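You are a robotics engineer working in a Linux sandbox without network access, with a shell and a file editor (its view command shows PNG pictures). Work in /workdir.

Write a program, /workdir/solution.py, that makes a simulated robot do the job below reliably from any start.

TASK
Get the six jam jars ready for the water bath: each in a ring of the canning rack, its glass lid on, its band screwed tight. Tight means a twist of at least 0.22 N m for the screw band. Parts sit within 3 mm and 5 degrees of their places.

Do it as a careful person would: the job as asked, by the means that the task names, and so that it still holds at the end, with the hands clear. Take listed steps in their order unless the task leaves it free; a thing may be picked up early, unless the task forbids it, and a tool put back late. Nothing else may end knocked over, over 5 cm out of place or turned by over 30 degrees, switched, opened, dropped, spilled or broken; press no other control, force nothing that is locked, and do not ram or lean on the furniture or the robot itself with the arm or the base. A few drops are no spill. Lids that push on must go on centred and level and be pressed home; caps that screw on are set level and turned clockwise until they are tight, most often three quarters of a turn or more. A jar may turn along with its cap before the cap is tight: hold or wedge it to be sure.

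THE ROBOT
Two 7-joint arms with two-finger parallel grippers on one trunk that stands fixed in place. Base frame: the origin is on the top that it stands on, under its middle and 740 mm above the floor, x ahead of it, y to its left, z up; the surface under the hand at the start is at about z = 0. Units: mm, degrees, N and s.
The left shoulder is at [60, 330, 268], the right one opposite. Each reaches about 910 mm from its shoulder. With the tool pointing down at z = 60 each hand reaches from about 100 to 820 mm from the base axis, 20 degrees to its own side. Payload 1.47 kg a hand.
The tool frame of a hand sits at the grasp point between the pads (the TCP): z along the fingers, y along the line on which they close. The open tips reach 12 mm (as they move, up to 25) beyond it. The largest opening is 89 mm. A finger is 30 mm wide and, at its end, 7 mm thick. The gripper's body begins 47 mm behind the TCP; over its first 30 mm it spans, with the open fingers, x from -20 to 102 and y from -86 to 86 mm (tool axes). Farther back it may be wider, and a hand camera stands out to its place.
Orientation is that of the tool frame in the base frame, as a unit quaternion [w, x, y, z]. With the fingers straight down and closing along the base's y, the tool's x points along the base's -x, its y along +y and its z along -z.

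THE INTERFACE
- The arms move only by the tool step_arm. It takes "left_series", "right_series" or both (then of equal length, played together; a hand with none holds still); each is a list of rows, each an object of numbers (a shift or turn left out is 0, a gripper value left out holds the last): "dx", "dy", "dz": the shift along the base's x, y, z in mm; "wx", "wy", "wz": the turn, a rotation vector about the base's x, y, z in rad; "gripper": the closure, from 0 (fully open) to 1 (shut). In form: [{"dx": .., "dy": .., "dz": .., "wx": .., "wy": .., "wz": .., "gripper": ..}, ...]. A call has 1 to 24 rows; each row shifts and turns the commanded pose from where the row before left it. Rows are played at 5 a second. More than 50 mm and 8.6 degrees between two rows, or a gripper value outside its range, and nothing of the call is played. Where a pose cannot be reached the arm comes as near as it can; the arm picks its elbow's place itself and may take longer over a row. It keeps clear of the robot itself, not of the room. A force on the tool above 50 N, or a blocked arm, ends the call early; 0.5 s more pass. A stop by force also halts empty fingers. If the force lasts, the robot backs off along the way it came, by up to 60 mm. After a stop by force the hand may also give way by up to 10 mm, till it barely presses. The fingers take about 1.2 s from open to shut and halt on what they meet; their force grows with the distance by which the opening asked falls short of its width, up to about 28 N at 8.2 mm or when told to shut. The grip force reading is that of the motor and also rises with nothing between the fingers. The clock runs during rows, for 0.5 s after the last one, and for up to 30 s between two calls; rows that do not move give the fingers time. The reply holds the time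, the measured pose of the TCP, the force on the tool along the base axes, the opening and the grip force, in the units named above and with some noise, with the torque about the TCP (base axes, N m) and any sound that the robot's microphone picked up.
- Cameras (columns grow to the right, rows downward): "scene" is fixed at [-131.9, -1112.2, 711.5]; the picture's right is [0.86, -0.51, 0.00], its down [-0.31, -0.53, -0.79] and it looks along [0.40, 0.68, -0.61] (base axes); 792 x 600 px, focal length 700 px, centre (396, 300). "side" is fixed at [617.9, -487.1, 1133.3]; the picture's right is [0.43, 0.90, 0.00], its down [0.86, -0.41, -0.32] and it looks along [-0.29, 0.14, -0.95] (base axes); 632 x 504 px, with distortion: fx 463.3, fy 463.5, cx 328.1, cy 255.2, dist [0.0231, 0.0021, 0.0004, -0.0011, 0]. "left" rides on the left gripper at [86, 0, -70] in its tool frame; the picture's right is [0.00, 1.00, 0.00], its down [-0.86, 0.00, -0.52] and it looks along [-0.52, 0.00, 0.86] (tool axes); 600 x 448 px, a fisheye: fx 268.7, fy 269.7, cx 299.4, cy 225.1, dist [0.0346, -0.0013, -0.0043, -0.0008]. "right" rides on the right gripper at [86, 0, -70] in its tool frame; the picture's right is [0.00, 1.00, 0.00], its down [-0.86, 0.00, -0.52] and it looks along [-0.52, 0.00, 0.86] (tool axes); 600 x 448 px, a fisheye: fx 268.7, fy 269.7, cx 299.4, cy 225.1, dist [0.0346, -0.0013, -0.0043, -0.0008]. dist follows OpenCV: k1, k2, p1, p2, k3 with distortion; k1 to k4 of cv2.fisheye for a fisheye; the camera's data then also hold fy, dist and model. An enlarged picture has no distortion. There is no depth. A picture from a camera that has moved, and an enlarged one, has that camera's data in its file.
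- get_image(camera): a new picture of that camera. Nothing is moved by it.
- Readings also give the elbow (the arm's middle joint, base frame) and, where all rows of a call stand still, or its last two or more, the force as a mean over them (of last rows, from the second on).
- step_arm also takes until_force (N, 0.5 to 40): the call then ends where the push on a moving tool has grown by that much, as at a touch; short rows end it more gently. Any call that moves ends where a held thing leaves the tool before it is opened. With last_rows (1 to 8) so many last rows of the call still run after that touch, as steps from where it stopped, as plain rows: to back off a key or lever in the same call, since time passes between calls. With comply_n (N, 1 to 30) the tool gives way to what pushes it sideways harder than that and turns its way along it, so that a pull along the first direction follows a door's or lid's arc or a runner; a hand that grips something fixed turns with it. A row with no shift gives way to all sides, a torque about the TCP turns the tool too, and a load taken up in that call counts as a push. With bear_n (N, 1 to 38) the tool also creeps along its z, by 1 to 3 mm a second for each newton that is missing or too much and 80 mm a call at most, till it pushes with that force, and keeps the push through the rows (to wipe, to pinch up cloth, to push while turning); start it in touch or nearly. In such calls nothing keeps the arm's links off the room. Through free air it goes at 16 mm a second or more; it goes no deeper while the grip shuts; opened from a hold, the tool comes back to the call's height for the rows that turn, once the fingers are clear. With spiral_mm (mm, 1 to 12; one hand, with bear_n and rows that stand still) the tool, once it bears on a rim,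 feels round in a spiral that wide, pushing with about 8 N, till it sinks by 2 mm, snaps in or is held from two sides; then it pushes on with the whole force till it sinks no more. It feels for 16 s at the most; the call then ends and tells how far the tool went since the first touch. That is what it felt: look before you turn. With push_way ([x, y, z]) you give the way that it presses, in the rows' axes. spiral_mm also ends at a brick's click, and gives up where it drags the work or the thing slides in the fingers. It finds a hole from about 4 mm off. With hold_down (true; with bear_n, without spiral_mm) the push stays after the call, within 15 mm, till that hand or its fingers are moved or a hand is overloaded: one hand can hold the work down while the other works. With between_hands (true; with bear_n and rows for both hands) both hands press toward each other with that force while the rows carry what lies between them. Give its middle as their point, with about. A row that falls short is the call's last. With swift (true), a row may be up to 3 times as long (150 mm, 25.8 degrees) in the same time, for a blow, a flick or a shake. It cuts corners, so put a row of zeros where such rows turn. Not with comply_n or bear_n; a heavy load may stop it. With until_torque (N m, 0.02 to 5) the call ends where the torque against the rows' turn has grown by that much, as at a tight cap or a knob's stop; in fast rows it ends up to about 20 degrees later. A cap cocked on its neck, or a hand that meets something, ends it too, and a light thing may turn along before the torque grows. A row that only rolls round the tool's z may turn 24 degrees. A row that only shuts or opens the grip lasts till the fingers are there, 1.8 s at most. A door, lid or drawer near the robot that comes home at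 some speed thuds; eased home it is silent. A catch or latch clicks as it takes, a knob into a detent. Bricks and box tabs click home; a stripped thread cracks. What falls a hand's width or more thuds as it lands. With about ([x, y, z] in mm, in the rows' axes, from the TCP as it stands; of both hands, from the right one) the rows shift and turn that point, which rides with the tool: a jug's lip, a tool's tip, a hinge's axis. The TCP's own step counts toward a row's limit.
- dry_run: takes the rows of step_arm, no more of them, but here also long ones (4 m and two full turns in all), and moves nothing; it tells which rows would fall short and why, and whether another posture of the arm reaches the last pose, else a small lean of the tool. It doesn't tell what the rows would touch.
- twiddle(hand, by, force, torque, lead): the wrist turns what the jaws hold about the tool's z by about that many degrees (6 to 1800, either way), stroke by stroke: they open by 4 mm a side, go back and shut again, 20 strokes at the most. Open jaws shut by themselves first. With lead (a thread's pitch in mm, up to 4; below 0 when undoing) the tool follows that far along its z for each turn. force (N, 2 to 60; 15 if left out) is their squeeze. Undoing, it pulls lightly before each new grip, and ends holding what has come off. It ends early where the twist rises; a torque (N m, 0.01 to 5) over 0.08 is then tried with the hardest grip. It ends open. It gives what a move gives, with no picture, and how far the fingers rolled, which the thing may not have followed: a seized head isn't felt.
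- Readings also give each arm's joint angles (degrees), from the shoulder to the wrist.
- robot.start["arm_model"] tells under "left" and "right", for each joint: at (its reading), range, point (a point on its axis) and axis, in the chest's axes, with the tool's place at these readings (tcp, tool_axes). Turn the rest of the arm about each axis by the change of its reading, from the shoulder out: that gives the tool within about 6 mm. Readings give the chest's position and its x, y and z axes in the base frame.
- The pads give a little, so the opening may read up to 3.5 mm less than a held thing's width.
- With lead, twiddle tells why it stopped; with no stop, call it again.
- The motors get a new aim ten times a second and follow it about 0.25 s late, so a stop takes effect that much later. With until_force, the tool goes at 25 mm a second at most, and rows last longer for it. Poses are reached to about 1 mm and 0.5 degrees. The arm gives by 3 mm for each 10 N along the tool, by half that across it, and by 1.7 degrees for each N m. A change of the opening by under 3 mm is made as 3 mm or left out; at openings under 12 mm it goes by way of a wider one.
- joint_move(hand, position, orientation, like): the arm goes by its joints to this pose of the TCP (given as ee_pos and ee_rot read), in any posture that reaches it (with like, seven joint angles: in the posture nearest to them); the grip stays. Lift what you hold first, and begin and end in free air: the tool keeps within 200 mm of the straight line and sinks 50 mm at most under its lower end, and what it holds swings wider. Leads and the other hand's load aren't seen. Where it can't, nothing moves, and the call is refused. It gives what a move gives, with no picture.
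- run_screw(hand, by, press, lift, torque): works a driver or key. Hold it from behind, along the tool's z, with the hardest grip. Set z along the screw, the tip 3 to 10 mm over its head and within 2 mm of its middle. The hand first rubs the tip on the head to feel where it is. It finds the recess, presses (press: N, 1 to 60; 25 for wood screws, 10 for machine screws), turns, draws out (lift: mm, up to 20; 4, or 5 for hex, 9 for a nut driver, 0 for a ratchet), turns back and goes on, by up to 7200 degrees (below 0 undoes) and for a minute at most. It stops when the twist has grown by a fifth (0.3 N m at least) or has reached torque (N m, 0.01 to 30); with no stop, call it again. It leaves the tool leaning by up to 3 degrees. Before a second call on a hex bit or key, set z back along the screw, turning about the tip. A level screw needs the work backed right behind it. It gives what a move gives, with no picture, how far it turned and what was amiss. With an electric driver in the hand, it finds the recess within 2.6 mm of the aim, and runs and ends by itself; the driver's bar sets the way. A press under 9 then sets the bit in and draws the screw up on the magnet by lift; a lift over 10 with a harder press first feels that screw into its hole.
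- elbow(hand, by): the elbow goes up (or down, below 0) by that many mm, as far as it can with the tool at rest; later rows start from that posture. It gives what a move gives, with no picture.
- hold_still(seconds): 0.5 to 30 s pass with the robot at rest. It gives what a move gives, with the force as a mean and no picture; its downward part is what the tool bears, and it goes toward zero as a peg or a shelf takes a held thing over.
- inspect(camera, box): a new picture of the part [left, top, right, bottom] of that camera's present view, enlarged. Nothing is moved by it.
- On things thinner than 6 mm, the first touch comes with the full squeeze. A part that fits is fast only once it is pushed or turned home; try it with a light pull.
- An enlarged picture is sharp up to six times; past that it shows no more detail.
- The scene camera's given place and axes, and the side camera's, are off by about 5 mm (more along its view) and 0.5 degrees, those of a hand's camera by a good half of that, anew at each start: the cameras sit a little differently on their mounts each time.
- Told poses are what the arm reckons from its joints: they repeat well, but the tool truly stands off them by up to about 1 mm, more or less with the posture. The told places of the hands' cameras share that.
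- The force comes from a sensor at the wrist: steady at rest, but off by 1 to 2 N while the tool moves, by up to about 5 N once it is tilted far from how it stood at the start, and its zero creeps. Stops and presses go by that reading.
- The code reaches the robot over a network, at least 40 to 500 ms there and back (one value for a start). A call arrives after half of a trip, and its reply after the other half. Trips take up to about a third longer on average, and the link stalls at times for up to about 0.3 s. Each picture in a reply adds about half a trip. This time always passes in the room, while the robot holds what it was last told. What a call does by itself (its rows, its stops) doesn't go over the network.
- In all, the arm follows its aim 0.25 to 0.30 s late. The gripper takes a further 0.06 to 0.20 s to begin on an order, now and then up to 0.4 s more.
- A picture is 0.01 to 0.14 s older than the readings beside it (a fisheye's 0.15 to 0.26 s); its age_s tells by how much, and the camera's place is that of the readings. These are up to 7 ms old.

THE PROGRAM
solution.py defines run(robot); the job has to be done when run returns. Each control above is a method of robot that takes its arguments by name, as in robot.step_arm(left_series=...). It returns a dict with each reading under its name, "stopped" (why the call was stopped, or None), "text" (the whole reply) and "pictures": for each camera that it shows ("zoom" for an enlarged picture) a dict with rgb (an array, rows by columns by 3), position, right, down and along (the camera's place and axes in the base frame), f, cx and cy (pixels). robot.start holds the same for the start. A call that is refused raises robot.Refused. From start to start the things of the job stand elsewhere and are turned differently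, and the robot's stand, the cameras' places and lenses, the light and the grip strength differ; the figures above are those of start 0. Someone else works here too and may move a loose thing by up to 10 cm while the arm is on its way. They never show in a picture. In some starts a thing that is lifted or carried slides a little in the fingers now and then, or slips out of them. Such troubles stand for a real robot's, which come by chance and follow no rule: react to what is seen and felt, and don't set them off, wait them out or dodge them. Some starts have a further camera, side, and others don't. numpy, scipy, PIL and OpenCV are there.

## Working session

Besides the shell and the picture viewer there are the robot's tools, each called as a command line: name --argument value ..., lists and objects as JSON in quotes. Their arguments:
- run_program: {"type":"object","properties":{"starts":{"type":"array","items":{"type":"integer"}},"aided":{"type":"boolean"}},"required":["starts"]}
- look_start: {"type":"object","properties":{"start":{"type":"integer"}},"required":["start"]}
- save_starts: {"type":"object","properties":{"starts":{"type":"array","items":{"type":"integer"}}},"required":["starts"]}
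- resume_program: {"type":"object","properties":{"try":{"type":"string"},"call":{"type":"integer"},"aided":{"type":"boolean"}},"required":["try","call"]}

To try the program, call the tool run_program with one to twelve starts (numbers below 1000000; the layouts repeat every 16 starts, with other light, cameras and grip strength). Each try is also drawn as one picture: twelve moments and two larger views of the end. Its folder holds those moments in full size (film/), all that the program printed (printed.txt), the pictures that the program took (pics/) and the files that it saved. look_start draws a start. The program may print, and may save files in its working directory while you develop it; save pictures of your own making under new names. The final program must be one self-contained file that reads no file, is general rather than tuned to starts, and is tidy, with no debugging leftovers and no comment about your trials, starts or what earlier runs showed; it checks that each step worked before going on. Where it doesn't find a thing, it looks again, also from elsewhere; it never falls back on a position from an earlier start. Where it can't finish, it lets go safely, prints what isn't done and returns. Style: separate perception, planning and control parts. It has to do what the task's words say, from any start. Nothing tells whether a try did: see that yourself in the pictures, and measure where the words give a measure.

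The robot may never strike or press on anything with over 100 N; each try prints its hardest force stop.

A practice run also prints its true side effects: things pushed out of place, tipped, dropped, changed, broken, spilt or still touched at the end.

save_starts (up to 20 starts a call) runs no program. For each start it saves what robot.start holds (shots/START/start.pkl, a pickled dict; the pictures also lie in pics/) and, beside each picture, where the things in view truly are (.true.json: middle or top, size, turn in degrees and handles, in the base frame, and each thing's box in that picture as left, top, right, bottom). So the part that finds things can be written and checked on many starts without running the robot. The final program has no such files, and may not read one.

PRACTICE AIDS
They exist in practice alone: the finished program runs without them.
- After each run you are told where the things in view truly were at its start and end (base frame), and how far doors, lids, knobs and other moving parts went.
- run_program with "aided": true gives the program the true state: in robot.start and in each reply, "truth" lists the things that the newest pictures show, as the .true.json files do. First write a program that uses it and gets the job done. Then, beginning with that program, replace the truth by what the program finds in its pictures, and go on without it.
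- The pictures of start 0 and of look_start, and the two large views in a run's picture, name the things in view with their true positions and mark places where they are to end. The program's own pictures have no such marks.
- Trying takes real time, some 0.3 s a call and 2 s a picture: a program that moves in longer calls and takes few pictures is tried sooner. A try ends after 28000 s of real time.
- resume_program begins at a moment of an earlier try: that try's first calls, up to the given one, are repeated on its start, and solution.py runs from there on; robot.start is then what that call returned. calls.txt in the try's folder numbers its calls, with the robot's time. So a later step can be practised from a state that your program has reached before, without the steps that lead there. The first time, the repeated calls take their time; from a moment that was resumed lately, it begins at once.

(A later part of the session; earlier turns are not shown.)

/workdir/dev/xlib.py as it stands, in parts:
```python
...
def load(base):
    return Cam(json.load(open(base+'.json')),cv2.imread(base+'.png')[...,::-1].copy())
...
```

```bash
cd /workdir; cat dev/src/g_job.py
```

```text
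# ---------------------------------------------------------------------------
# The job
# ---------------------------------------------------------------------------

# How far a ring has got, what it then lacks and how high it is filled.
EMPTY, HAS_JAR, HAS_LID, HAS_BAND, DONE = range(5)
LACKS = ("has no jar", "has no lid", "has no band", "has a band that is not tight")
LEVELS = (0.0, 88.0, 95.0, 104.0, 98.0)

TIGHT = 0.42            # N m; a band keeps about two thirds of what it was turned with
TWIST_PER_DEGREE = 0.08
STROKE = 300.0          # degrees that the wrist can turn a band by
BAND_GRIP_Z = 102.0     # the fingers then stay above the jar's shoulder and turn the band alone
HIGH_Z = 330.0          # the hand clears all things from here on
HOLD_Z = 222.0          # a level hand clears the racked jars here
PARKED_POSTURE = (-80.0, -15.0, 0.0, 116.0, 0.0, 79.0, 0.0)
LEVEL_POSTURE = (0.0, 15.0, 20.0, 135.0, 105.0, 75.0, 25.0)
# (distance, azimuth, roll) of the survey's views, from the arm's own side inwards.
SURVEY = ((380, 85, 90), (400, 45, 90), (400, 0, 90), (380, -45, -90), (330, -62, -130))
MIDDLE = np.array([330.0, 0.0])     # both arms reach the table round here
MAX_SETBACKS = 4        # for each ring


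class Job:
    def __init__(self, robot):
        link = Link(robot)
        self.arms = [Arm(link, "left"), Arm(link, "right")]
        self.bench = Bench()
        self.stages = [EMPTY] * RING_COUNT
        self.setbacks = [0] * RING_COUNT
        self.mishaps = []       # (arm, place) of each thing that an arm could not get at
        self.bumps = []         # grasps on the way to which a hand met something
        self.surveys = 0
        self.ring = 0           # the ring that is being worked at

    # -- getting about --

    def other(self, arm):
        return self.arms[arm is self.arms[0]]

    def nearest_arm(self, xy):
        return min(self.arms, key=lambda arm: self.effort(arm, xy) + norm(arm.shoulder[:2] - xy) / 1000)

    def effort(self, arm, xy):
        return strain(arm.shoulder, xy) + 8 * sum(who is arm and norm(where - xy) < 35
                                                  for who, where in self.mishaps)

    def obstacles(self, arm, apart_from=None):
        """What an arm must keep off; the robot wants extra room round its other shoulder."""
        things = self.bench.obstacles([LEVELS[stage] for stage in self.stages], apart_from)
        return np.vstack([things, [*self.other(arm).shoulder[:2], 140.0, 600.0]])

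    def rise(self, arm, z):
        """Lifts the hand to a height, drawing it in where it cannot go straight up."""
        pose = arm.pose
        if pose.position[2] < z - 5:
            inward = unit(at_height(arm.shoulder + [350, 0, 0] - pose.position, 0))
            free = pose.at_z(np.clip(pose.position[2], 150, z))
            ways = [(free, pose.at_z(z).shifted(by * inward)) for by in (0, 50, 100, 200)]
            arm.move(*next(filter(arm.can_follow, ways), ways[-1]))

    def park(self, arm):
        if arm.station != "parked":
            self.rise(arm, HIGH_Z)
            arm.go_by_joints(arm.outward_pose(400, 80, 0, HIGH_Z + 20), PARKED_POSTURE)
            arm.station = "parked"

    def travel(self, arm, xy, choices):
        """Goes to the first pose of the first choice of poses that the arm can follow."""
        points, obstacles = hand_points(arm.opening, arm.held), self.obstacles(arm)
        choices = list(itertools.islice(choices, 20))
        for untwist in (Arm.raise_elbow, self.park) if choices else ():
            untwist(arm)
            for poses in choices:
                path = route(arm.shoulder, arm.pose, poses[0], points, obstacles)
                if path and arm.can_follow([*path, *poses[1:]]):
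                    arm.move(*path)
                    return poses[-1]
            note("   NO WAY", len(choices), joints(arm))  #D
        self.mishaps.append((arm, xy))
        raise Setback(f"the {arm.hand} hand finds no free way")

    def hover(self, arm, xy, ranked, tried=()):
        """Goes over the best of some ranked poses, if it can at a heading not yet tried."""
        ranked = sorted(ranked, key=lambda item: sum(abs(wrap(item[1].heading - t)) < 70 for t in tried))
        return self.travel(arm, xy, [(pose.shifted(HOVER), pose) for _, pose in ranked])

    # -- looking --

    def survey(self):
        """Looks over the whole table with both hands, each time from other places."""
        shift = wrap(self.surveys * 0.8, 2.0)
        self.surveys += 1
        views = {}
        for arm in self.arms:
            self.park(self.other(arm))
            self.park(arm)
            arm.set_opening(FULL_OPENING)
            views[arm] = []
            for distance, azimuth, roll in SURVEY:
                goal = arm.outward_pose(distance + 110 * abs(shift), azimuth + 12 * abs(shift),
                                        roll + 25 * shift, HIGH_Z)
                arm.move(*swing(arm.shoulder, arm.pose, goal, HIGH_Z))
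                views[arm].append(arm.look())
            arm.table_colour = np.median([view.table_colour for view in views[arm]], axis=0)
        every_view = sum(views.values(), [])
        rack, score = max((find_rack(view) for view in every_view), key=lambda match: match[1])
        if score > 0.4:
            self.adopt_rack(rack)
        elif self.bench.rack is None:
            raise Setback("the rack is not to be seen")
        for arm in reversed(self.arms):
            if not arm.mount.any() and max(self.stages) == EMPTY:
                self.calibrate(arm)
            for view in views[arm]:
                view.remount(arm.mount)
        for view in every_view:
            self.bench.update(view)
        note_bench(self)  #D

    def adopt_rack(self, rack):
        """Takes a new pose of the rack over so that its rings keep their numbers."""
        old = self.bench.rack or rack
        self.bench.rack = Rack(rack.xy, old.yaw + wrap(rack.yaw - old.yaw, 60.0))

    def calibrate(self, arm):
        """Finds how the hand's camera sits on its mount, from four views of the empty rack."""
        out = self.bench.rack.xy - arm.shoulder[:2]
        if norm(out) > 760:
            return
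        self.park(self.other(arm))
        centre = arm.shoulder[:2] + unit(out) * np.clip(norm(out), 290, 570)
        views = []
        for roll, aside, z in ((-135, 60, 250), (-45, -60, 160), (45, 60, 250), (135, -60, 160)):
            axes = tool_axes(bearing(out) + arm.side * roll)
            self.travel(arm, centre, [[Pose(at_height(centre, z) + aside * axes[:, 1], axes)]])
            views.append(arm.look())
        racks, scores = zip(*map(find_rack, views))
        rack = Rack(np.median([rack.xy for rack in racks], axis=0), racks[np.argmax(scores)].yaw)
        mount = np.zeros(6)
        for _ in range(3):
            rack, share, mount = fit_rack(views, rack, mount)
        note("calibrated", arm.hand, mount, share, rack)  #D
        if share > 0.55:
            self.adopt_rack(rack)
            arm.mount = mount

    def refit_rack(self, view):
        rack, share, _ = fit_rack([view], self.bench.rack)
        if share < 0.3:
            moved, moved_share, _ = fit_rack([view], find_rack(view)[0])
            if moved_share > share + 0.1:
                rack, share = moved, moved_share
        note("   rack", rack.xy, round(rack.yaw, 2), round(share, 2))  #D
        if share > 0.12:
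            self.adopt_rack(rack)

    def views_of(self, arm, xy):
        """Looks at a place from above, from one side after the other."""
        out = xy - arm.shoulder[:2]
        over = at_height(arm.shoulder[:2] + unit(out) * np.clip(norm(out), 230, 600), 230)
        tried = []
        for _ in range(3):
            rolls = sorted(range(-150, 151, 30), key=lambda r: abs(r - arm_plane(arm.shoulder, arm.pose)[2]))
            poses = [Pose(over, tool_axes(bearing(out) + roll)) for roll in rolls
                     if all(abs(wrap(bearing(out) + roll - t)) > 80 for t in tried)]
            choices = [[pose.shifted(up * UP)] for up in (0, 100) for pose in poses]
            tried.append(self.travel(arm, xy, choices).heading)
            yield arm.look()

    def read_rack(self):
        """Looks into the rack from two sides and takes over how far each ring has got."""
        arm = self.nearest_arm(self.bench.rack.xy)
        self.park(self.other(arm))
        seen = [EMPTY] * RING_COUNT
        for view in itertools.islice(self.views_of(arm, self.bench.rack.xy), 2):
            self.refit_rack(view)
            self.bench.update(view)
            for ring, (stage, kind) in itertools.product(range(RING_COUNT), enumerate(KINDS, HAS_JAR)):
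                if self.seated(view, ring, kind):
                    seen[ring] = max(seen[ring], stage)
        note("read rack", seen, "was", self.stages)  #D
        self.stages = [DONE if (known, stage) == (DONE, HAS_BAND) else stage
                       for known, stage in zip(self.stages, seen)]

    def seat(self, ring, kind):
        return at_height(self.bench.rack.ring(ring), kind.seat_z)

    def seated(self, view, ring, kind):
        """The part of a kind that a view shows in its place in a ring, or None."""
        heights = (-6, -4, -2, 0, 2) if kind is BAND else (0,)
        return find_near(view, kind, self.seat(ring, kind), heights=heights)

    def find_seated(self, arm, ring, kind):
        """Looks for a part in its ring, from where the hand is and then from other sides."""
        for view in itertools.chain([arm.look()], self.views_of(arm, self.bench.rack.ring(ring))):
            self.refit_rack(view)
            if part := self.seated(view, ring, kind):
                note("   seated", kind.name, part.foot - self.seat(ring, kind), "score %.2f" % part.score, near(part.foot))  #D
                return part
        raise Setback(f"no {kind.name} is to be seen in ring {ring + 1}")

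    # -- taking and setting down --

    def pick(self, arm, part, leans=LEANS):
        """Takes a loose part, following it if it has been moved."""
        kind = part.kind
        tried = [bump.heading for bump in self.bumps if norm(bump.position[:2] - part.xy) < 35]
        self.park(self.other(arm))
        arm.set_opening(kind.width + FINGER_ROOM)
        for _ in range(4):
            ranked = grasps(arm.shoulder, arm.pose, part, self.obstacles(arm, part.xy), leans)
            grasp = self.hover(arm, part.xy, ranked, tried)
            seen = [p for p in self.bench.update(arm.look()) if p.kind is kind and norm(p.xy - part.xy) < 45]
            if not seen:
                note("   not seen; gone", part not in self.bench.loose)  #D
                tried.append(grasp.heading)
                if part in self.bench.loose and len(tried) < 2:
                    continue
                self.bench.forget(part)
                raise Moved(f"a {kind.name} is no longer where it was seen")
            grasp = grasp.shifted(seen[0].foot - part.foot)
            moved, part = norm(seen[0].xy - part.xy), seen[0]
            room = clearance(grasp, hand_points(arm.opening), self.obstacles(arm, part.xy))
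            note("   pick", part.xy, "moved %.1f room %.1f score %.2f" % (moved, room, part.score), "lean %.0f" % angle_between(grasp.axes[:, 2], -UP), joints(arm))  #D
            if moved < 10 and room > 1:
                return self.take(arm, part, grasp)
        raise Setback(f"the {kind.name} does not stay in one place")

    def take(self, arm, part, grasp):
        kind = part.kind
        arm.move(grasp.shifted((kind.height - kind.tip_z + 20) * UP))
        if arm.touch(grasp, 5.0, 5.0) > 2.5:
            self.bumps.append(grasp)
            raise Setback(f"the fingers met something on their way round the {kind.name}")
        if not arm.grip(kind.width):
            note("   width", arm.opening)  #D
            arm.set_opening(kind.width + FINGER_ROOM)
            raise Setback(f"the grip missed the {kind.name}")
        arm.held = arm.pose.local(part)
        arm.held.foot[1] = 0.0
        self.bench.forget(part)

    def check_hold(self, arm):
        """Measures how the held part sits in the fingers now, and gives the view."""
        view, kind = arm.look(), arm.held.kind
        if not arm.grips(kind.width):
            raise Setback(f"the {kind.name} is no longer firmly in the hand")
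        held = find_held(view, arm.held)
        note("   held", held.foot, "slid", held.foot - arm.held.foot, "turned %.1f" % angle_between(held.axis, arm.held.axis), "score %.2f" % held.score, joints(arm))  #D
        if held.score > 0.3:
            arm.held = held
        return view

    def sight(self, arm, ring, tried):
        """Measures the held part and its place in one picture; gives the pose that seats it."""
        kind = arm.held.kind
        under = {LID: JAR, BAND: LID}.get(kind)
        for wanted in (0.7, 0.6, 0.0, 0.0):
            seat = self.seat(ring, kind)
            ranked = ranked_poses(arm.shoulder, arm.pose, arm.held, seat, self.obstacles(arm, seat[:2]), True)
            planned = self.hover(arm, seat[:2], ranked, tried)
            tried.append(planned.heading)
            view = self.check_hold(arm)
            self.refit_rack(view)
            seat = self.seat(ring, kind)
            if under:
                base = self.seated(view, ring, under)
                note("   base", base and (base.xy - seat[:2], "%.2f" % base.score))  #D
                if base is None or base.score < wanted:
                    continue
                seat = at_height(base.xy, kind.seat_z)
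            pose = holding_pose(arm.held, seat, planned.heading)
            if norm(pose.position - planned.position) < 8:
                return pose
        raise Setback(f"the place for the {kind.name} in ring {ring + 1} is not plainly seen")

    def place(self, arm, ring):
        """Seats the held part in or over a ring, lets go of it and sees that it sits."""
        kind, tried = arm.held.kind, []
        for _ in range(2):
            if self.feel_home(arm, self.sight(arm, ring, tried)):
                self.let_go(arm)
                return self.find_seated(arm, ring, kind)
        raise Setback(f"the {kind.name} does not go home in ring {ring + 1}")

    @staticmethod
    def feel_home(arm, pose):
        """Lowers the held part to its seat; where it catches on a rim, feels which way to go."""
        kind, seat_z = arm.held.kind, pose.position[2]
        depth = kind.entry_z - kind.seat_z
        arm.move(pose.shifted((CARRY_Z - kind.seat_z) * UP))
        if arm.touch(pose.shifted((depth + 3) * UP), 4.0, 5.0) > 3:
            return False
        unloaded = arm.settle()
        for _ in range(10):
            arm.touch(pose.shifted(-3 * UP), 3.0, 1.5)
            caught = arm.pose
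            gap = caught.position[2] - seat_z
            note("   touched gap %.1f" % gap, caught.position[:2])  #D
            if gap < min(depth / 3, 5):
                return True
            arm.move(caught.shifted(-1.5 * UP))
            way = way_off_rim(arm.pose, arm.held, *(arm.settle() - unloaded))
            pose = Pose(caught.position + kind.play * way, pose.axes).at_z(seat_z)
            arm.move(pose.shifted((gap + 2.5) * UP))
        return False

    def set_down(self, arm, near):
        """Stands the held part on a free spot of the table near a place."""
        def choices():
            obstacles = self.obstacles(arm)
            for xy in sorted(self.bench.free_spots(obstacles), key=lambda xy: norm(xy - near)):
                ranked = ranked_poses(arm.shoulder, arm.pose, arm.held, at_height(xy, 0), obstacles, True)
                yield from ((pose.shifted(HOVER), pose) for _, pose in ranked[:1])

        for _ in range(3):
            pose = self.travel(arm, near, choices())
            foot = pose.world(arm.held).foot
            self.bench.update(self.check_hold(arm))
            pose = holding_pose(arm.held, foot, pose.heading)
            if clearance(pose, hand_points(arm.opening, arm.held), self.obstacles(arm)) > 5:
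                break
        arm.move(pose.shifted(40 * UP))
        arm.touch(pose.shifted(-10 * UP), 3.0, 3.0)
        self.let_go(arm)
        self.bench.update(arm.look())

    @staticmethod
    def let_go(arm):
        arm.set_opening(arm.held.kind.width + 8)
        arm.held = None
        arm.move(arm.pose.shifted(0.8 * HOVER))

    def empty_hand(self, arm):
        if arm.held and arm.grips(arm.held.kind.width):
            self.set_down(arm, arm.pose.position[:2])
        arm.held = None

    def recover(self):
        """Empties and lifts both hands and looks at how things stand."""
        for arm in self.arms:
            self.empty_hand(arm)
        for arm in self.arms:
            if not arm.station:
                self.rise(arm, 230.0)
                arm.set_opening(FULL_OPENING)
                self.bench.update(arm.look())
                note_truth()  #D
        self.read_rack()
        note_bench(self)  #D

    # -- the steps --

    def choose(self, parts, rings):
        """The next (arm, part, ring, leans), from the least awkward pairing of parts and rings.

        With no leans, the arm is to pass the part to the middle of the table for the other.
        """
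        ways = {}
        for arm in self.arms:
            leans = {}
            for kind, ring in itertools.product({part.kind for part in parts}, rings):
                seat = self.seat(ring, kind)
                obstacles = self.obstacles(arm, seat[:2])
                leans[kind, ring] = tuple(lean for lean in LEANS if ranked_poses(
                    arm.shoulder, arm.pose, planned_hold(kind, lean), seat, obstacles, True))
            for part in parts:
                obstacles = self.obstacles(arm, part.xy)
                best = {allowed: grasps(arm.shoulder, arm.pose, part, obstacles, allowed or LEANS)[:1]
                        for allowed in {(), *leans.values()}}
                for ring in rings:
                    for allowed in {(), leans[part.kind, ring]}:
                        onward = self.effort(arm, self.bench.rack.ring(ring)) if allowed else 14
                        for merit, _ in best[allowed]:
                            cost = self.effort(arm, part.xy) + onward - merit / 4
                            ways.setdefault((part, ring), []).append((cost, arm, part, ring, allowed))
        ways = {pair: min(options, key=lambda way: way[0]) for pair, options in ways.items()}
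        costs = np.array([ways.get(pair, [99])[0] for pair in itertools.product(parts, rings)])
        pairs = zip(*linear_sum_assignment(costs.reshape(len(parts), len(rings))))
        paired = [ways[parts[i], rings[j]] for i, j in pairs if (parts[i], rings[j]) in ways]
        return min(paired, key=lambda way: way[0] + 2 * (way[1].station == "parked"), default=[0])[1:]

    def fit_next(self, stage, rings):
        kinds = (JAR, CLOSED_JAR) if stage == EMPTY else (KINDS[stage],)
        self.ring = rings[0]
        choice = self.choose([part for part in self.bench.loose if part.kind in kinds], rings)
        if not choice:
            self.survey()
            raise Setback(f"no {kinds[0].name} was within reach")
        arm, part, ring, leans = choice
        self.ring = ring
        note(part.kind.name, part.xy, arm.hand, "ring", ring, self.bench.rack.ring(ring), leans)  #D
        self.pick(arm, part, leans or LEANS)
        if not leans:
            self.set_down(arm, MIDDLE)
            raise Moved(f"the {part.kind.name} has to go on with the other hand")
        self.place(arm, ring)
        self.stages[ring] = HAS_BAND if part.kind is CLOSED_JAR else stage + 1

    def stand_by(self, holder):
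        """Brings the holding hand, level and open, to the side of the rack."""
        if holder.station != "standing by":
            self.park(self.other(holder))
            self.rise(holder, HIGH_Z)
            holder.set_opening(FULL_OPENING)
            xy = self.bench.rack.xy + [0, 260 * holder.side]
            holder.go_by_joints(side_pose(holder.side, at_height(xy, HIGH_Z)), LEVEL_POSTURE)
            holder.move(side_pose(holder.side, at_height(xy, HOLD_Z + 10)))
            holder.station = "standing by"

    def screw_next(self, rings):
        """Runs a band down, twists it tight and puts the jar back."""
        def effort(choice):
            arm, ring = choice
            return (self.effort(arm, self.bench.rack.ring(ring))
                    + norm(arm.shoulder[:2] - self.bench.rack.xy) / 500 + 2 * (arm.station == "standing by"))

        turner, ring = min(itertools.product(self.arms, rings), key=effort)
        holder, self.ring = self.other(turner), ring
        note("screw ring", ring, self.bench.rack.ring(ring), turner.hand)  #D
        self.stand_by(holder)
        pose = self.reach_round_band(turner, ring)
        self.run_down(turner, pose)
        tight = self.tighten(turner, holder, self.lift_by_band(turner, holder, pose))
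        if tight:
            self.stages[ring] = DONE
        self.place(turner, ring)
        if not tight:
            raise Moved(f"the band in ring {ring + 1} needs more turns")

    def reach_round_band(self, arm, ring):
        """Puts the open fingers round a seated band, with the wrist wound back."""
        xy = self.bench.rack.ring(ring)
        axes = tool_axes(bearing(xy - arm.shoulder[:2]) + STROKE / 2)
        self.rise(arm, 200.0)
        arm.set_opening(BAND.width + 8)
        self.hover(arm, xy, [(0, Pose(at_height(xy, BAND_GRIP_Z), axes))])
        pose = Pose(at_height(self.find_seated(arm, ring, BAND).xy, BAND_GRIP_Z), axes)
        self.travel(arm, xy, [(pose.shifted(35 * UP), pose.shifted(-6 * UP))])
        if arm.touch(pose, 5.0, 5.0) > 2.5:
            raise Setback("the fingers met something on their way round the band")
        return pose

    @staticmethod
    def run_down(arm, pose):
        """Turns a band down its thread till it sinks no more, as the jar then turns along."""
        for stroke in range(5):
            if stroke:
                arm.roll(-STROKE)
                note("   back z %.1f" % arm.pose.position[2])  #D
                arm.move(pose)
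            gripped = arm.grip(BAND.width)
            before = arm.pose.position[2]
            stopped = gripped and arm.roll(STROKE, bear_n=8.0)
            sunk = before - arm.pose.position[2]
            arm.set_opening(BAND.width + 8)
            if stopped or not gripped:
                raise Setback("the band does not turn as it should")
            note("   stroke sunk %.1f from %.1f" % (sunk, before), arm.pose.position, near(pose.position))  #D
            if sunk < 1.5 and stroke:
                return

    def lift_by_band(self, turner, holder, pose):
        """Lifts a closed jar to where the other hand can hold it, and gives that hand's pose."""
        _, azimuth, roll = arm_plane(turner.shoulder, turner.pose)
        turner.roll(roll - (wrap(90 - azimuth - 50, 180) + 50))
        turner.move(Pose(pose.position - 2 * UP, turner.pose.axes))
        back = np.array([0.0, holder.side, 0.0])
        jar = Part(CLOSED_JAR, at_height(turner.pose.position, JAR.seat_z))
        free = turner.pose.shifted((CARRY_Z - JAR.seat_z) * UP)
        for shift in range(0, 321, 40):
            foot = at_height(jar.xy + shift * unit(MIDDLE + 150 * back[:2] - jar.xy), HOLD_Z - 30)
            raised = turner.pose.shifted(foot - jar.foot)
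            hold = side_pose(holder.side, foot + 30 * UP + 6 * back)
            if (holder.can_follow([hold.shifted(90 * back), hold.shifted(-10 * back)])
                    and turner.can_follow([free, raised])):
                break
        else:
            self.mishaps.append((turner, jar.xy))
            raise Setback("the two hands do not meet")
        empty = turner.settle()[0]
        if not turner.grip(BAND.width):
            raise Setback("the grip missed the band")
        turner.held = turner.pose.local(jar)
        turner.move(free, raised)
        weight = (empty - turner.settle()[0])[2]
        note("   lifted shift", shift, "weight %.1f" % weight, turner.held.foot)  #D
        if weight < 1.8:
            turner.held = Part(BAND, turner.held.foot + (BAND.seat_z - JAR.seat_z) * turner.held.axis,
                               turner.held.axis)
            raise Setback("the band came off without its jar")
        return hold

    @staticmethod
    def tighten(turner, holder, hold):
        """Holds a lifted jar, twists its band and tells whether it became tight."""
        back, waiting = -hold.axes[:, 2], holder.pose
        twist, unloaded = 0.0, turner.settle()[1]
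        try:
            holder.move(hold.shifted(90 * back), hold.shifted(50 * back))
            if holder.touch(hold, 5.0, 5.0) > 3 or not holder.grip(JAR.width):
                raise Setback("the holding hand missed the jar")
            for attempt in range(16):
                room = arm_plane(turner.shoulder, turner.pose)[2] + STROKE / 2
                if twist > TIGHT or room < 0:
                    break
                if twist < 0.08 and attempt % 4 == 3 and room > 20:
                    turner.roll(room - 12, step=3.0, until_torque=0.15)
                else:
                    turner.roll(min(1 + (TIGHT - twist) / TWIST_PER_DEGREE, 4.0))
                twist = (turner.settle()[1] - unloaded)[2]
                note("   twist %.2f heading %.1f" % (twist, turner.pose.heading), near(hold.position))  #D
        finally:
            holder.set_opening(FULL_OPENING)
            holder.move(hold.shifted(90 * back), waiting)
            holder.station = "standing by"
        return twist > TIGHT

    def begin(self):
        for arm in self.arms:
            self.rise(arm, HIGH_Z + 20)
        for _ in range(2):
            if any(len(self.bench.parts(kind)) < RING_COUNT for kind in KINDS):
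                self.survey()

    def next_rings(self):
        """The rings that are furthest behind and not yet given up."""
        rings = [ring for ring in range(RING_COUNT)
                 if self.stages[ring] < DONE and self.setbacks[ring] < MAX_SETBACKS]
        return [ring for ring in rings if all(self.stages[ring] <= self.stages[r] for r in rings)]

    def step(self):
        """Does the next step of the job; after the last one, looks the rack over."""
        rings = self.next_rings()
        if self.bench.rack is None:
            self.begin()
        elif rings and self.stages[rings[0]] == HAS_BAND:
            self.screw_next(rings)
        elif rings:
            self.fit_next(self.stages[rings[0]], rings)
        if not self.next_rings():
            self.read_rack()

    def finish(self):
        """Sets down what is held, takes the hands away and tells what is not done."""
        for arm in self.arms:
            with suppress(Setback):
                self.empty_hand(arm)
            with suppress(Setback):
                if arm.held:
                    arm.touch(arm.pose.at_z(0), 3.0, 5.0)
                    self.let_go(arm)
            with suppress(Setback):
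                self.park(arm)
        for ring, stage in enumerate(self.stages, 1):
            if stage < DONE:
                print(f"Not done: ring {ring} {LACKS[stage]}.")

    def run(self):
        upset = False
        while rings := self.next_rings():
            self.ring = rings[0]
            if self.bench.rack: checkpoint(self)  #D
            try:
                if upset:
                    self.recover()
                    upset = False
                self.step()
            except Moved as setback:
                note("MOVED", setback)  #D
                self.setbacks[self.ring] += 0.5
            except Setback as setback:
                note("SETBACK", setback)  #D
                self.setbacks[self.ring] += 1
                upset = self.bench.rack is not None
        self.finish()


def run(robot):
    Job(robot).run()
```

```bash
cd /workdir; cat dev/src/z_dev.py dev/ld.py dev/ed.py dev/build.py; cat dev/x2.py
```

```text
# ------------------------------- dev only ----------------------------------
import os, pickle, time, traceback
np.set_printoptions(precision=1, suppress=True, linewidth=200, sign=' ')
class _Counted:
    def __init__(s, robot, n=0): s._r, s.n, s.clock = robot, n, 0
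    def __getattr__(s, k):
        v = getattr(s._r, k)
        if k in ('start', 'Refused'): return v
        def f(**kw):
            s.n += 1
            r = v(**kw); s.clock = r.get('clock', s.clock); s.truth = r.get('truth')
            for l in r.get('text', '').split('\n'):
                if any(w in l for w in ('heard', 'sound', 'thud', 'crack', 'click')): note('SOUND', l[:100])
            return r
        return f
_LOG = []
def note(*a):
    _LOG.append(' '.join(map(str, ('[%d %.0fs]' % (_R.n, _R.clock), *a))))
    with open('log.txt', 'a') as f: f.write(_LOG[-1] + '\n')
def near(xy, r=20): return ' '.join('%s%s y%d t%d' % (t['name'][0], [int(c) for c in t['centre']], t['yaw'], t['tilt']) for t in sorted(_R.truth or [], key=lambda t: t['name']) if norm(np.array(t['centre'][:2]) - xy[:2]) < r)
def joints(arm): return arm._reading('joint angles').round().astype(int).tolist()
def note_bench(job):
    for k in (*KINDS, CLOSED_JAR): note(k.name, len(job.bench.parts(k)), [p.xy.round().astype(int).tolist() for p in job.bench.parts(k)])
def note_truth():
    for t in _R.truth or []:
        if t.get('tilt', 0) > 3 or (t['foot_top_z'][0] > 1 and not any(abs(t['foot_top_z'][0] - z) < 1.5 for z in {'red': (8,), 'gla': (82,), 'scr': (76, 78, 80, 82)}.get(t['name'][:3], ()))): note('ODD', t['name'], t['centre'], 'tilt', t.get('tilt'), t['foot_top_z'])
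def _p(p): return p and (p.kind.name, p.foot, p.axis)
def _u(t): return t and Part({k.name: k for k in (*KINDS, CLOSED_JAR)}[t[0]], t[1], t[2])
def keep(arm, picture):
    pickle.dump(dict(cam={k: v for k, v in picture.items() if k != 'rgb'}, pose=(arm.pose.position, arm.pose.axes), opening=arm.opening, mount=arm.mount, held=_p(arm.held), hand=arm.hand, table=arm.table_colour, truth=_R.truth), open('v%03d.pkl' % _R.n, 'wb'))
def checkpoint(job):
    b = job.bench
    pickle.dump(dict(n=_R.n, stages=job.stages, rack=(b.rack.xy, b.rack.yaw), loose=[_p(p) for p in b.loose], bare=b.bare, arms=[(a.mount, _p(a.held), a.station, a.table_colour) for a in job.arms]), open('ck%d.pkl' % _R.n, 'wb'))
def run(robot):
    global _R
    _R = _Counted(robot); t = time.time()
    job = Job(_R)
    if '_CK' in globals() and robot.start['clock'] > 1:
        import base64, zlib
        c = pickle.loads(zlib.decompress(base64.b64decode(_CK))); b = job.bench
        _R.n = c['n']; job.stages = c['stages']; b.rack = Rack(*c['rack']); b.loose = [_u(p) for p in c['loose']]; b.bare = c['bare']
        for a, (m, h, s, tc) in zip(job.arms, c['arms']): a.mount, a.held, a.station, a.table_colour = m, _u(h), s, tc
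        job.surveys = 1; job.begin = lambda: None
    try:
        (globals().get('experiment') or Job.run)(job)
    except Exception:
        traceback.print_exc(limit=-2)
    note('end', job.stages, 'real %.0f' % (time.time() - t))
    print(*[l[:130] for l in _LOG if 'SETBACK' in l or 'ODD' in l or 'MOVED' in l or 'SOUND' in l or 'NO WAY' in l or l is _LOG[-1]], sep='\n')
"""loads the solution parts + saved pictures for offline tests"""
import glob,json,sys,re,time
import numpy as np,cv2
for _f in sorted(glob.glob('/workdir/dev/src/[a-y]*.py')): exec(compile(open(_f).read(),_f,'exec'),globals())
np.set_printoptions(precision=2,suppress=True,linewidth=170)
_s,_c=0.5186,0.8550
_CT=np.array([[0,1,0],[-_c,0,-_s],[-_s,0,_c]]).T
def view(base,opening=88.8,mount=np.zeros(6)):
    d=json.load(open(base+'.json')); d['rgb']=cv2.imread(base+'.png')[...,::-1].copy()
    A=np.array([d['right'],d['down'],d['along']]).T; T=A@_CT.T
    return View(d,Pose(np.array(d['position'])-T@[87.2,0,-70.5],T),opening,mount)
def save(f,im): cv2.imwrite(f,np.ascontiguousarray(im[...,::-1]).astype(np.uint8) if im.ndim==3 else im)
import pickle,os
KN={k.name:k for k in (*KINDS,CLOSED_JAR)}
NM={'red jam jar':JAR,'glass lid':LID,'screw band':BAND}
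def rview(run,n):
    D=f'/workdir/runs/{run}/'; d=pickle.load(open(D+'v%03d.pkl'%n,'rb')); c=dict(d['cam']); c['rgb']=cv2.imread(_pic(D,n))[...,::-1].copy()
    v=View(c,Pose(*d['pose']),d['opening'],d['mount'],d.get('table')); v.held=d['held'] and Part(KN[d['held'][0]],*d['held'][1:]); v.truth=d['truth']; v.n=n; v.name=d['hand']; return v
def rviews(run): return [rview(run,int(os.path.basename(f)[1:-4])) for f in sorted(glob.glob(f'/workdir/runs/{run}/v*.pkl'),key=lambda f:int(os.path.basename(f)[1:-4]))]
def crop(v,P,half,size,pts=(),img=None,text=''):
    uv=v.project(P); k=size/(2*half); A=np.array([[k,0,size/2-k*uv[0]],[0,k,size/2-k*uv[1]]])
    t=np.ascontiguousarray(np.clip(cv2.warpAffine(v.rgb if img is None else img,A,(size,size),flags=cv2.INTER_CUBIC),0,255).astype(np.uint8))
    for p,c in zip(pts,[(0,255,255),(255,255,0),(255,0,255)]):
        for q in v.project(p.reshape(-1,3)): cv2.circle(t,tuple((A@np.r_[q,1]).round().astype(int).tolist()),0,c,-1)
    cv2.putText(t,text,(2,12),0,.4,(0,255,255)); return t
def sheet(tiles,cols,f='/workdir/dev/m.png'):
    tiles=list(tiles); tiles+=[tiles[0]*0]*(-len(tiles)%cols); save(f,np.vstack([np.hstack(tiles[i:i+cols]) for i in range(0,len(tiles),cols)]))
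def _pic(D,n):
    ns=sorted(int(os.path.basename(f)[1:-4]) for f in glob.glob(D+'v*.pkl'))
    ps=sorted((f for f in glob.glob(D+'pics/*.png') if not os.path.basename(f).startswith('000')),key=lambda f:int(os.path.basename(f).split('_')[0]))
    return ps[-len(ns):][ns.index(n)]
def sub(f,*pairs):
    s=open('/workdir/dev/src/'+f).read()
    for a,b in zip(pairs[::2],pairs[1::2]):
        assert s.count(a)==1,(f,a,s.count(a)); s=s.replace(a,b)
    open('/workdir/dev/src/'+f,'w').write(s)
def span(f,a,b,new):
    s=open('/workdir/dev/src/'+f).read(); i=s.index(a); j=s.index(b,i) if b else len(s); open('/workdir/dev/src/'+f,'w').write(s[:i]+new+s[j:])
"""build.py [final] [runs/x/ckN.pkl] [experiment.py]"""
import glob,sys,base64,zlib
final='final' in sys.argv
s=''.join(open(f).read() for f in sorted(glob.glob('/workdir/dev/src/[a-%s]*.py'%('y' if final else 'z'))))
if final: s=''.join(l for l in s.splitlines(True) if not l.rstrip().endswith('#D'))
for a in sys.argv[1:]:
    if a.endswith('.pkl'): s+='\n_CK = %r\n'%base64.b64encode(zlib.compress(open(a,'rb').read()))
    if a.endswith('.py'): s+='\n'+open(a).read()
import dis,builtins,types
m=types.ModuleType('sol'); sys.modules['sol']=m; code=compile(s,'solution.py','exec'); exec(code,m.__dict__); used=set(); attrs=set()
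def walk(c):
    for i in dis.get_instructions(c):
        if i.opname in('LOAD_GLOBAL','LOAD_NAME'): used.add(i.argval)
        if i.opname=='LOAD_ATTR': attrs.add(i.argval)
        if i.opname=='LOAD_GLOBAL' and i.argval not in m.__dict__ and not hasattr(builtins,i.argval) and i.argval not in('_R','_CK'): print('UNDEFINED',i.argval,c.co_name)
    for k in c.co_consts:
        if isinstance(k,types.CodeType): walk(k)
walk(code)
if final: print('unused',[k for k in m.__dict__ if k not in used and not k.startswith('__')],[k for c in m.__dict__.values() if isinstance(c,type) and c.__module__=='sol' for k in c.__dict__ if k not in attrs and not k.startswith('__')])
open('/workdir/solution.py','w').write(s); print(s.count('\n'),'lines')
def near(xy, r=20): return [(t['name'][:3], t['centre'], t['yaw'], t['tilt']) for t in _R.truth or [] if norm(np.array(t['centre'][:2]) - xy[:2]) < r]
def f2(v): return np.array2string(np.asarray(v), precision=2)
def said(arm): return [l for l in arm.link.readings['text'].split('\n') if not l.startswith(('left_', 'right_', 'chest', 'clock', 'truth'))]
def probe(arm, pose, offsets):
    kind = arm.held.kind; depth = kind.entry_z - kind.seat_z
    arm.move(pose.shifted((CARRY_Z - kind.seat_z) * UP))
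    for size, angle in offsets:
        aim = pose.shifted(size * direction(pose.heading + angle))
        arm.touch(aim.shifted((depth + 3) * UP), 4.0, 5.0)
        arm.touch(aim.shifted(max(depth - 14, -1) * UP), 3.0, 1.2)
        note(kind.name, size, angle, 'off', f2((arm.pose.position - pose.position) @ turn(UP, pose.heading)))
        for i in range(3):
            if arm.pose.position[2] - pose.position[2] < 3: break
            arm.play([row()] * 2, bear_n=5.0, spiral_mm=3.0)
            note('  spiral', f2((arm.pose.position - pose.position) @ turn(UP, pose.heading)), arm._reading('ft_force'), [(t[1], t[3]) for t in near(pose.position)], str(said(arm))[:170])
        arm.move(arm.pose.at_z(pose.position[2] + depth + 5))
def experiment(job):
    for angle in (0, 90, 180, 270):
        arm, part, ring, leans = job.choose(job.bench.parts(BAND), [r for r in range(6) if job.stages[r] == HAS_LID])
        job.pick(arm, part, leans)
        pose = job.sight(arm, ring, [])
        note(pose.position, near(pose.position))
        if job.feel_home(arm, pose.shifted(2 * direction(pose.heading + angle))): job.let_go(arm)
        else: job.place(arm, ring)
        job.stages[ring] = HAS_BAND
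        if angle == 0: first = arm, ring
    arm, ring = first
    holder = job.other(arm)
    job.stand_by(holder); job.reach_round_band(arm, ring)
    for stroke in range(3):
        if stroke: arm.roll(-300)
        arm.grip(BAND.width); z = arm.pose.position[2]
        arm.roll(300, bear_n=8.0); z1 = arm.pose.position[2]
        note('stroke %.1f %.1f' % (z, z1), arm._reading('moment')[2], [t[2] for t in near(arm.pose.position)])
        arm.set_opening(BAND.width + 8); arm.move(arm.pose.at_z(z1))
    job.tighten(arm, holder)
    pose = job.sight(arm, ring, [])
    note(near(pose.position))
    for angle in (0, 90, 180, 270):
        note('jar', angle, pose.position, job.feel_home(arm, pose.shifted(5 * direction(pose.heading + angle))), near(pose.position))
        arm.move(arm.pose.shifted(50 * UP))
def twist_test(turner, holder, zero):
    def show(tag):
        twist = turner.settle()[1][2] - zero[2]
        note(tag, "twist %.2f heading %.1f" % (twist, turner.pose.heading), [t[2] for t in near(turner.pose.position)]); return twist
    show('start')
    for target in (0.3, 0.5):
        for _ in range(20):
            turner.roll(1.0)
            if show('+') > target: break
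        holder.set_opening(70); show('open'); holder.grip(JAR.width); show('shut')
        for _ in range(8):
            turner.roll(-1.0); show('-')
    for _ in range(20):
        turner.roll(1.5)
        if show('+') > 0.5: break
```

```bash
cd /workdir; ls runs | tail -20; grep -E "band [0-9]|SETBACK|MOVED|read rack" runs/025_start32/log.txt | cut -c1-220 | head -40; python3 - <<'E'
import pickle,glob,os
d=pickle.load(open(sorted(glob.glob('runs/025_start32/v*.pkl'))[0],'rb'))
print(d['truth'][:3])
E
```

```text
019_start3
019_start5
019_start8
020_start10
021_start10
022_start10
023_start10
024_start10
025_start32
025_start34
025_start36
025_start37
025_start38
025_start39
025_start41
025_start43
025_start44
025_start45
025_start46
025_start47
[77 126s] band 6 [[189, -331], [319, -496], [211, -651], [414, -756], [573, -682], [443, -538]]
[90 163s] SETBACK the grip missed the jar
[104 181s] read rack [0, 0, 0, 0, 0, 0] was [0, 0, 0, 0, 0, 0]
[104 181s] band 6 [[190, -332], [319, -498], [443, -537], [211, -651], [414, -756], [573, -682]]
[523 878s] band 1 [[190, -331]]
[523 878s] SETBACK no band was within reach
[533 899s] read rack [3, 3, 3, 3, 2, 3] was [3, 3, 3, 3, 2, 3]
[533 899s] band 1 [[190, -332]]
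[569 960s] band 1 [[190, -331]]
[569 960s] SETBACK no band was within reach
[579 983s] read rack [3, 3, 3, 3, 2, 3] was [3, 3, 3, 3, 2, 3]
[579 983s] band 1 [[190, -332]]
[615 1049s] band 1 [[190, -331]]
[615 1049s] SETBACK no band was within reach
[625 1069s] read rack [3, 3, 3, 3, 2, 3] was [3, 3, 3, 3, 2, 3]
[625 1069s] band 1 [[190, -332]]
[661 1134s] band 1 [[191, -331]]
[661 1134s] SETBACK no band was within reach
[671 1155s] read rack [3, 3, 3, 3, 2, 3] was [3, 3, 3, 3, 2, 3]
[671 1155s] band 1 [[190, -332]]
[964 1652s] read rack [3, 3, 3, 3, 2, 3] was [4, 4, 4, 4, 2, 4]
[{'name': 'canning rack', 'centre': [378.0, -288.0, 35.0], 'size': [231.0, 253.0, 69.0], 'yaw': -93.0, 'tilt': 0, 'foot_top_z': [0.0, 69.0]}, {'name': 'red jam jar', 'centre': [310.0, -109.0, 40.0], 'size': [58.0, 58.0, 80.0], 'yaw': 25.0, 'tilt': 0, 'foot_top_z': [0.0, 80.0]}, {'name': 'glass lid', 'centre': [152.0, -216.0, 7.0], 'size': [52.0, 52.0, 13.0], 'yaw': -87.0, 'tilt': 0, 'foot_top_z': [0.0, 13.0]}]
```

```bash
cd /workdir; ls runs/025_start32 | grep -v "^v\|^ck"; ls runs/025_start32/film; ls runs/*.png 2>/dev/null | tail -3
```

```text
calls.txt
film
film.png
log.txt
pics
printed.txt
solution.py
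00_0s.png
01_52s.png
02_102s.png
03_153s.png
04_238s.png
05_374s.png
06_579s.png
07_759s.png
08_935s.png
09_1097s.png
10_1351s.png
11_1658s.png
```

View /workdir/runs/025_start32/film/11_1658s.png

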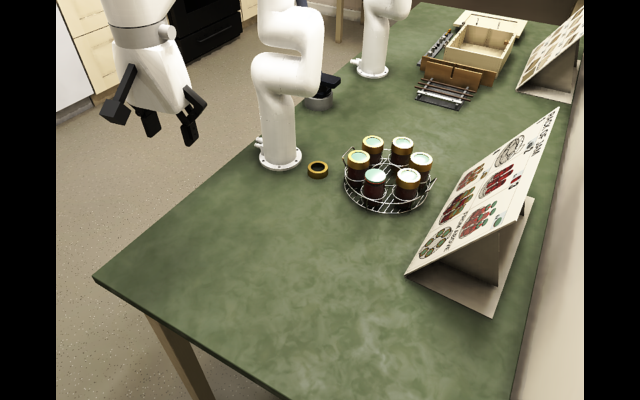

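```bash
cd /workdir; cat dev/t10.py; sed -n 1,30p runs/025_start32/log.txt | cut -c1-200
```

```text
from ld import *
import types
# offline dry test of choose on checkpoints
def note(*a): pass
def mkjob(ck,start=0):
    r=types.SimpleNamespace(start=pickle.load(open(f'/workdir/shots/{start}/start.pkl','rb'))); job=Job(r); c=pickle.load(open(ck,'rb')); b=job.bench
    job.stages=c['stages']; b.rack=Rack(*c['rack']); b.loose=[Part(KN[p[0]],*p[1:]) for p in c['loose']]; b.bare=c['bare']; return job
for run in sys.argv[1:]:
    job=mkjob(min(glob.glob(f'/workdir/runs/{run}/ck*.pkl'),key=lambda f:int(f.split('ck')[-1][:-4]))); t=time.time(); print(run,job.bench.rack)
    for stage in range(3):
        out=[]
        for _ in range(6):
            ch=job.choose(job.bench.parts(KINDS[stage]),[r for r in range(6) if job.stages[r]==stage])
            if not ch: out.append('none'); break
            a,p,r,l=ch; job.bench.forget(p); job.stages[r]+=1; a.station=None; job.other(a).station='parked'
            out.append('%s %d>%d%s'%(a.hand[0],norm(p.xy-a.shoulder[:2]),norm(job.bench.rack.ring(r)-a.shoulder[:2]),'' if l and l[0]==0 else l))
        print('  ',*out,sep=' | ')
    print('%.1f s'%(time.time()-t))
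[57 90s] calibrated right [-1.9  1.4  0.9 -0.6 -0.4 -0.2] 0.8094618055555556 Rack(xy=array([ 377.8, -288.1]), yaw=np.float64(27.16330857187964))
[77 126s] calibrated left [-5.   3.7  5.  -0.1  0.2  0.2] 0.7252604166666666 Rack(xy=array([ 377.8, -288.2]), yaw=np.float64(27.10762422580496))
[77 126s] jar 6 [[310, -109], [355, 13], [410, -84], [239, -9], [466, 22], [551, 177]]
[77 126s] lid 6 [[153, -215], [192, -92], [130, 83], [118, -556], [285, -777], [368, -626]]
[77 126s] band 6 [[189, -331], [319, -496], [211, -651], [414, -756], [573, -682], [443, -538]]
[77 126s] closed jar 0 []
[77 126s] jar [238.9  -8.8] right ring 3 [ 306.6 -324.6] (0, 8, 16, 24, 32)
[86 154s]    pick [238.8  -8.7] moved 0.1 room 25.0 score 0.92 lean 0 [2, -30, 54, 140, 27, 61, -22]
[89 161s]    width 0.0
[90 163s] SETBACK the grip missed the jar
[100 174s]    rack [ 377.8 -288. ] 27.16 0.84
[104 181s]    rack [ 377.6 -288.1] 27.15 0.86
[104 181s] read rack [0, 0, 0, 0, 0, 0] was [0, 0, 0, 0, 0, 0]
[104 181s] jar 6 [[311, -109], [410, -84], [466, 22], [354, 13], [256, 54], [551, 177]]
[104 181s] lid 6 [[153, -216], [191, -92], [367, -629], [130, 83], [118, -556], [285, -777]]
[104 181s] band 6 [[190, -332], [319, -498], [443, -537], [211, -651], [414, -756], [573, -682]]
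[104 181s] closed jar 0 []
[104 181s] jar [ 310.5 -109.2] right ring 0 [ 448.8 -251.5] (0, 8, 16, 24, 32)
[109 189s]    pick [ 309.6 -108.9] moved 1.0 room 21.1 score 0.91 lean 0 [53, -24, -11, 147, -6, 57, -95]
[116 201s]    held [-0.3 -0.7 62.8] slid [-0.  -0.7  0. ] turned 0.0 score 0.70 [37, -14, -24, 136, -7, 56, -94]
[116 201s]    rack [ 377.8 -287.8] 27.15 0.65
[121 215s]    touched gap -0.0 [ 449.5 -251.2]
[125 219s]    rack [ 377.5 -288. ] 27.15 0.7
[125 219s]    seated jar [ 1.   0.1 -0. ] score 0.91 r[450, -252, 48] y-5 t0
[125 219s] jar [409.5 -83.8] right ring 5 [ 444.7 -331.4] (0, 8, 16, 24, 32)
[130 225s]    pick [409. -83.] moved 0.9 room 20.5 score 0.93 lean 0 [46, -5, -11, 130, -1, 55, -100]
[137 238s]    held [ 0.1 -0.6 63.3] slid [ 0.  -0.6 -0. ] turned 0.0 score 0.75 [26, -16, -25, 137, -8, 58, -54]
[137 238s]    rack [ 378.  -287.9] 27.18 0.67
[142 252s]    touched gap -0.1 [ 446.1 -332. ]
[146 255s]    rack [ 377.6 -287.8] 27.14 0.73
```

```bash
cd /workdir; grep -E "lid [0-9\[]|SETBACK|MOVED|read rack|not seen|calib" runs/025_start37/log.txt | cut -c1-170 | head -50
```

```text
[56 108s] calibrated right [ 0.2 -2.5 -0.3 -0.2  0.1 -0.1] 0.09635416666666667 Rack(xy=array([ 554.1,   14.6]), yaw=np.float64(38.586045598425585))
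[76 151s] calibrated left [-4.4  2.4  6.2 -0.1 -0.3 -0.1] 0.8732638888888888 Rack(xy=array([ 373.2,   10.2]), yaw=np.float64(36.27954583088883))
[76 151s] lid 6 [[152, -113], [355, -416], [234, -211], [209, 227], [206, 394], [357, 420]]
[92 190s]    held [ 0.2 -0.2 63.3] slid [-0.  -0.2  0. ] turned 0.0 score 0.81 [5, -22, 42, 138, 17, 59, 97]
[114 237s]    held [-0.1 -0.  62.9] slid [ 0. -0.  0.] turned 0.0 score 0.55 [18, -4, 37, 126, 3, 57, 7]
[135 281s]    held [  0.4   0.1  63.3] slid [-0.   0.1  0. ] turned 0.0 score 0.55 [10, -15, 27, 136, 8, 58, 33]
[156 324s]    held [-0.  -0.1 62.8] slid [ 0.  -0.1 -0. ] turned 0.0 score 0.65 [9, 1, 27, 121, 0, 58, -10]
[182 383s]    held [-5.2 -0.4 80.1] slid [-5.2 -0.4 16.9] turned 7.9 score 0.61 [22, -9, 17, 132, 3, 56, 28]
[186 391s]    held [-5.2 -1.3 80.1] slid [-0.  -0.9  0. ] turned 0.0 score 0.75 [30, -7, 14, 127, -7, 62, -71]
[233 463s]    held [-5.2 -1.1 80.1] slid [ 0.   0.3 -0. ] turned 0.0 score 0.65 [36, -17, 6, 139, -3, 52, -145]
[286 561s]    held [ 6.7 -0.1 62.5] slid [ 0.  -0.1  0. ] turned 0.0 score 0.60 [34, 15, 12, 103, -11, 66, -61]
[295 581s] lid [ 355.5  418.6] left ring 2 [ 300.1   42.7] (0, 8, 16, 24, 32)
[306 604s]    held [  0.3   0.1  28.5] slid [ 0.   0.1 -0. ] turned 0.0 score 0.64 [36, -19, 12, 135, 4, 64, -74]
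[314 617s]    seated lid [-0.4 -0.7 -0. ] score 0.88 g[299, 41, 89] y-121 t0 r[300, 42, 48] y-75 t0
[314 617s] lid [ 355.2 -416.3] right ring 3 [308.4 -36.9] (0, 8, 16, 24, 32)
[321 632s]    not seen; gone False
[325 638s]    not seen; gone False
[325 638s] MOVED a lid is no longer where it was seen
[325 638s] lid [ 151.6 -112.7] right ring 3 [308.4 -36.9] (0, 8, 16, 24, 32)
[329 647s]    not seen; gone False
[334 655s]    not seen; gone False
[334 655s] MOVED a lid is no longer where it was seen
[334 655s] lid [ 230.  -211.4] right ring 4 [381.6 -69.3] (0, 8, 16, 24, 32)
[339 663s]    not seen; gone False
[343 670s]    not seen; gone False
[343 670s] MOVED a lid is no longer where it was seen
[343 670s] lid [ 150.  -115.6] right ring 4 [381.6 -69.3] (0, 8, 16, 24, 32)
[347 675s]    not seen; gone False
[351 681s]    not seen; gone False
[351 681s] MOVED a lid is no longer where it was seen
[351 681s] lid [ 204.9  407.2] left ring 1 [ 364.4   89.8] (0, 8, 16, 24, 32)
[366 713s]    held [ 4.8 -0.1 29. ] slid [-0.  -0.1  0. ] turned 0.0 score 0.71 [-26, -7, 58, 118, 12, 81, 19]
[374 727s]    seated lid [ 1.1  0.2 -0. ] score 0.93 g[366, 90, 89] y-68 t0 r[365, 91, 48] y-81 t0
[374 727s] lid [ 208.8  235.4] left ring 3 [308.9 -36.8] (0, 8, 16, 24, 32)
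[386 749s]    held [  3.3   0.1  29.6] slid [-0.   0.1  0. ] turned 0.0 score 0.65 [15, 2, 40, 113, 1, 74, 10]
[394 763s]    seated lid [ 1.1  0.1 -0. ] score 0.93 g[310, -37, 89] y-30 t0 r[309, -37, 48] y57 t0
[432 844s] lid 3 [[355, -416], [152, -112], [235, -211]]
[432 844s] SETBACK no lid was within reach
[444 878s] read rack [1, 2, 2, 2, 1, 1] was [1, 2, 2, 2, 1, 1]
[444 878s] lid 3 [[232, -215], [148, -113], [355, -415]]
[444 878s] lid [ 147.8 -112.9] left ring 0 [ 437.5   57.3] (0, 8, 16, 24, 32)
[457 904s]    held [-0.4 -0.1 29.5] slid [-0.  -0.1  0. ] turned 0.0 score 0.69 [-80, 2, 116, 116, -2, 65, 1]
[465 920s]    seated lid [ 0.4  1.5 -0. ] score 0.89 g[439, 59, 89] y138 t0 r[438, 58, 48] y110 t0
[465 920s] lid [ 355.1 -415.3] right ring 5 [446.7 -22.1] (0, 8, 16, 24, 32)
[473 936s]    not seen; gone False
[477 942s]    not seen; gone False
[477 942s] MOVED a lid is no longer where it was seen
[477 942s] lid [ 234.2 -213.4] right ring 4 [382.1 -69.3] (0, 8, 16, 24, 32)
[481 948s]    not seen; gone False
[486 956s]    not seen; gone False
```

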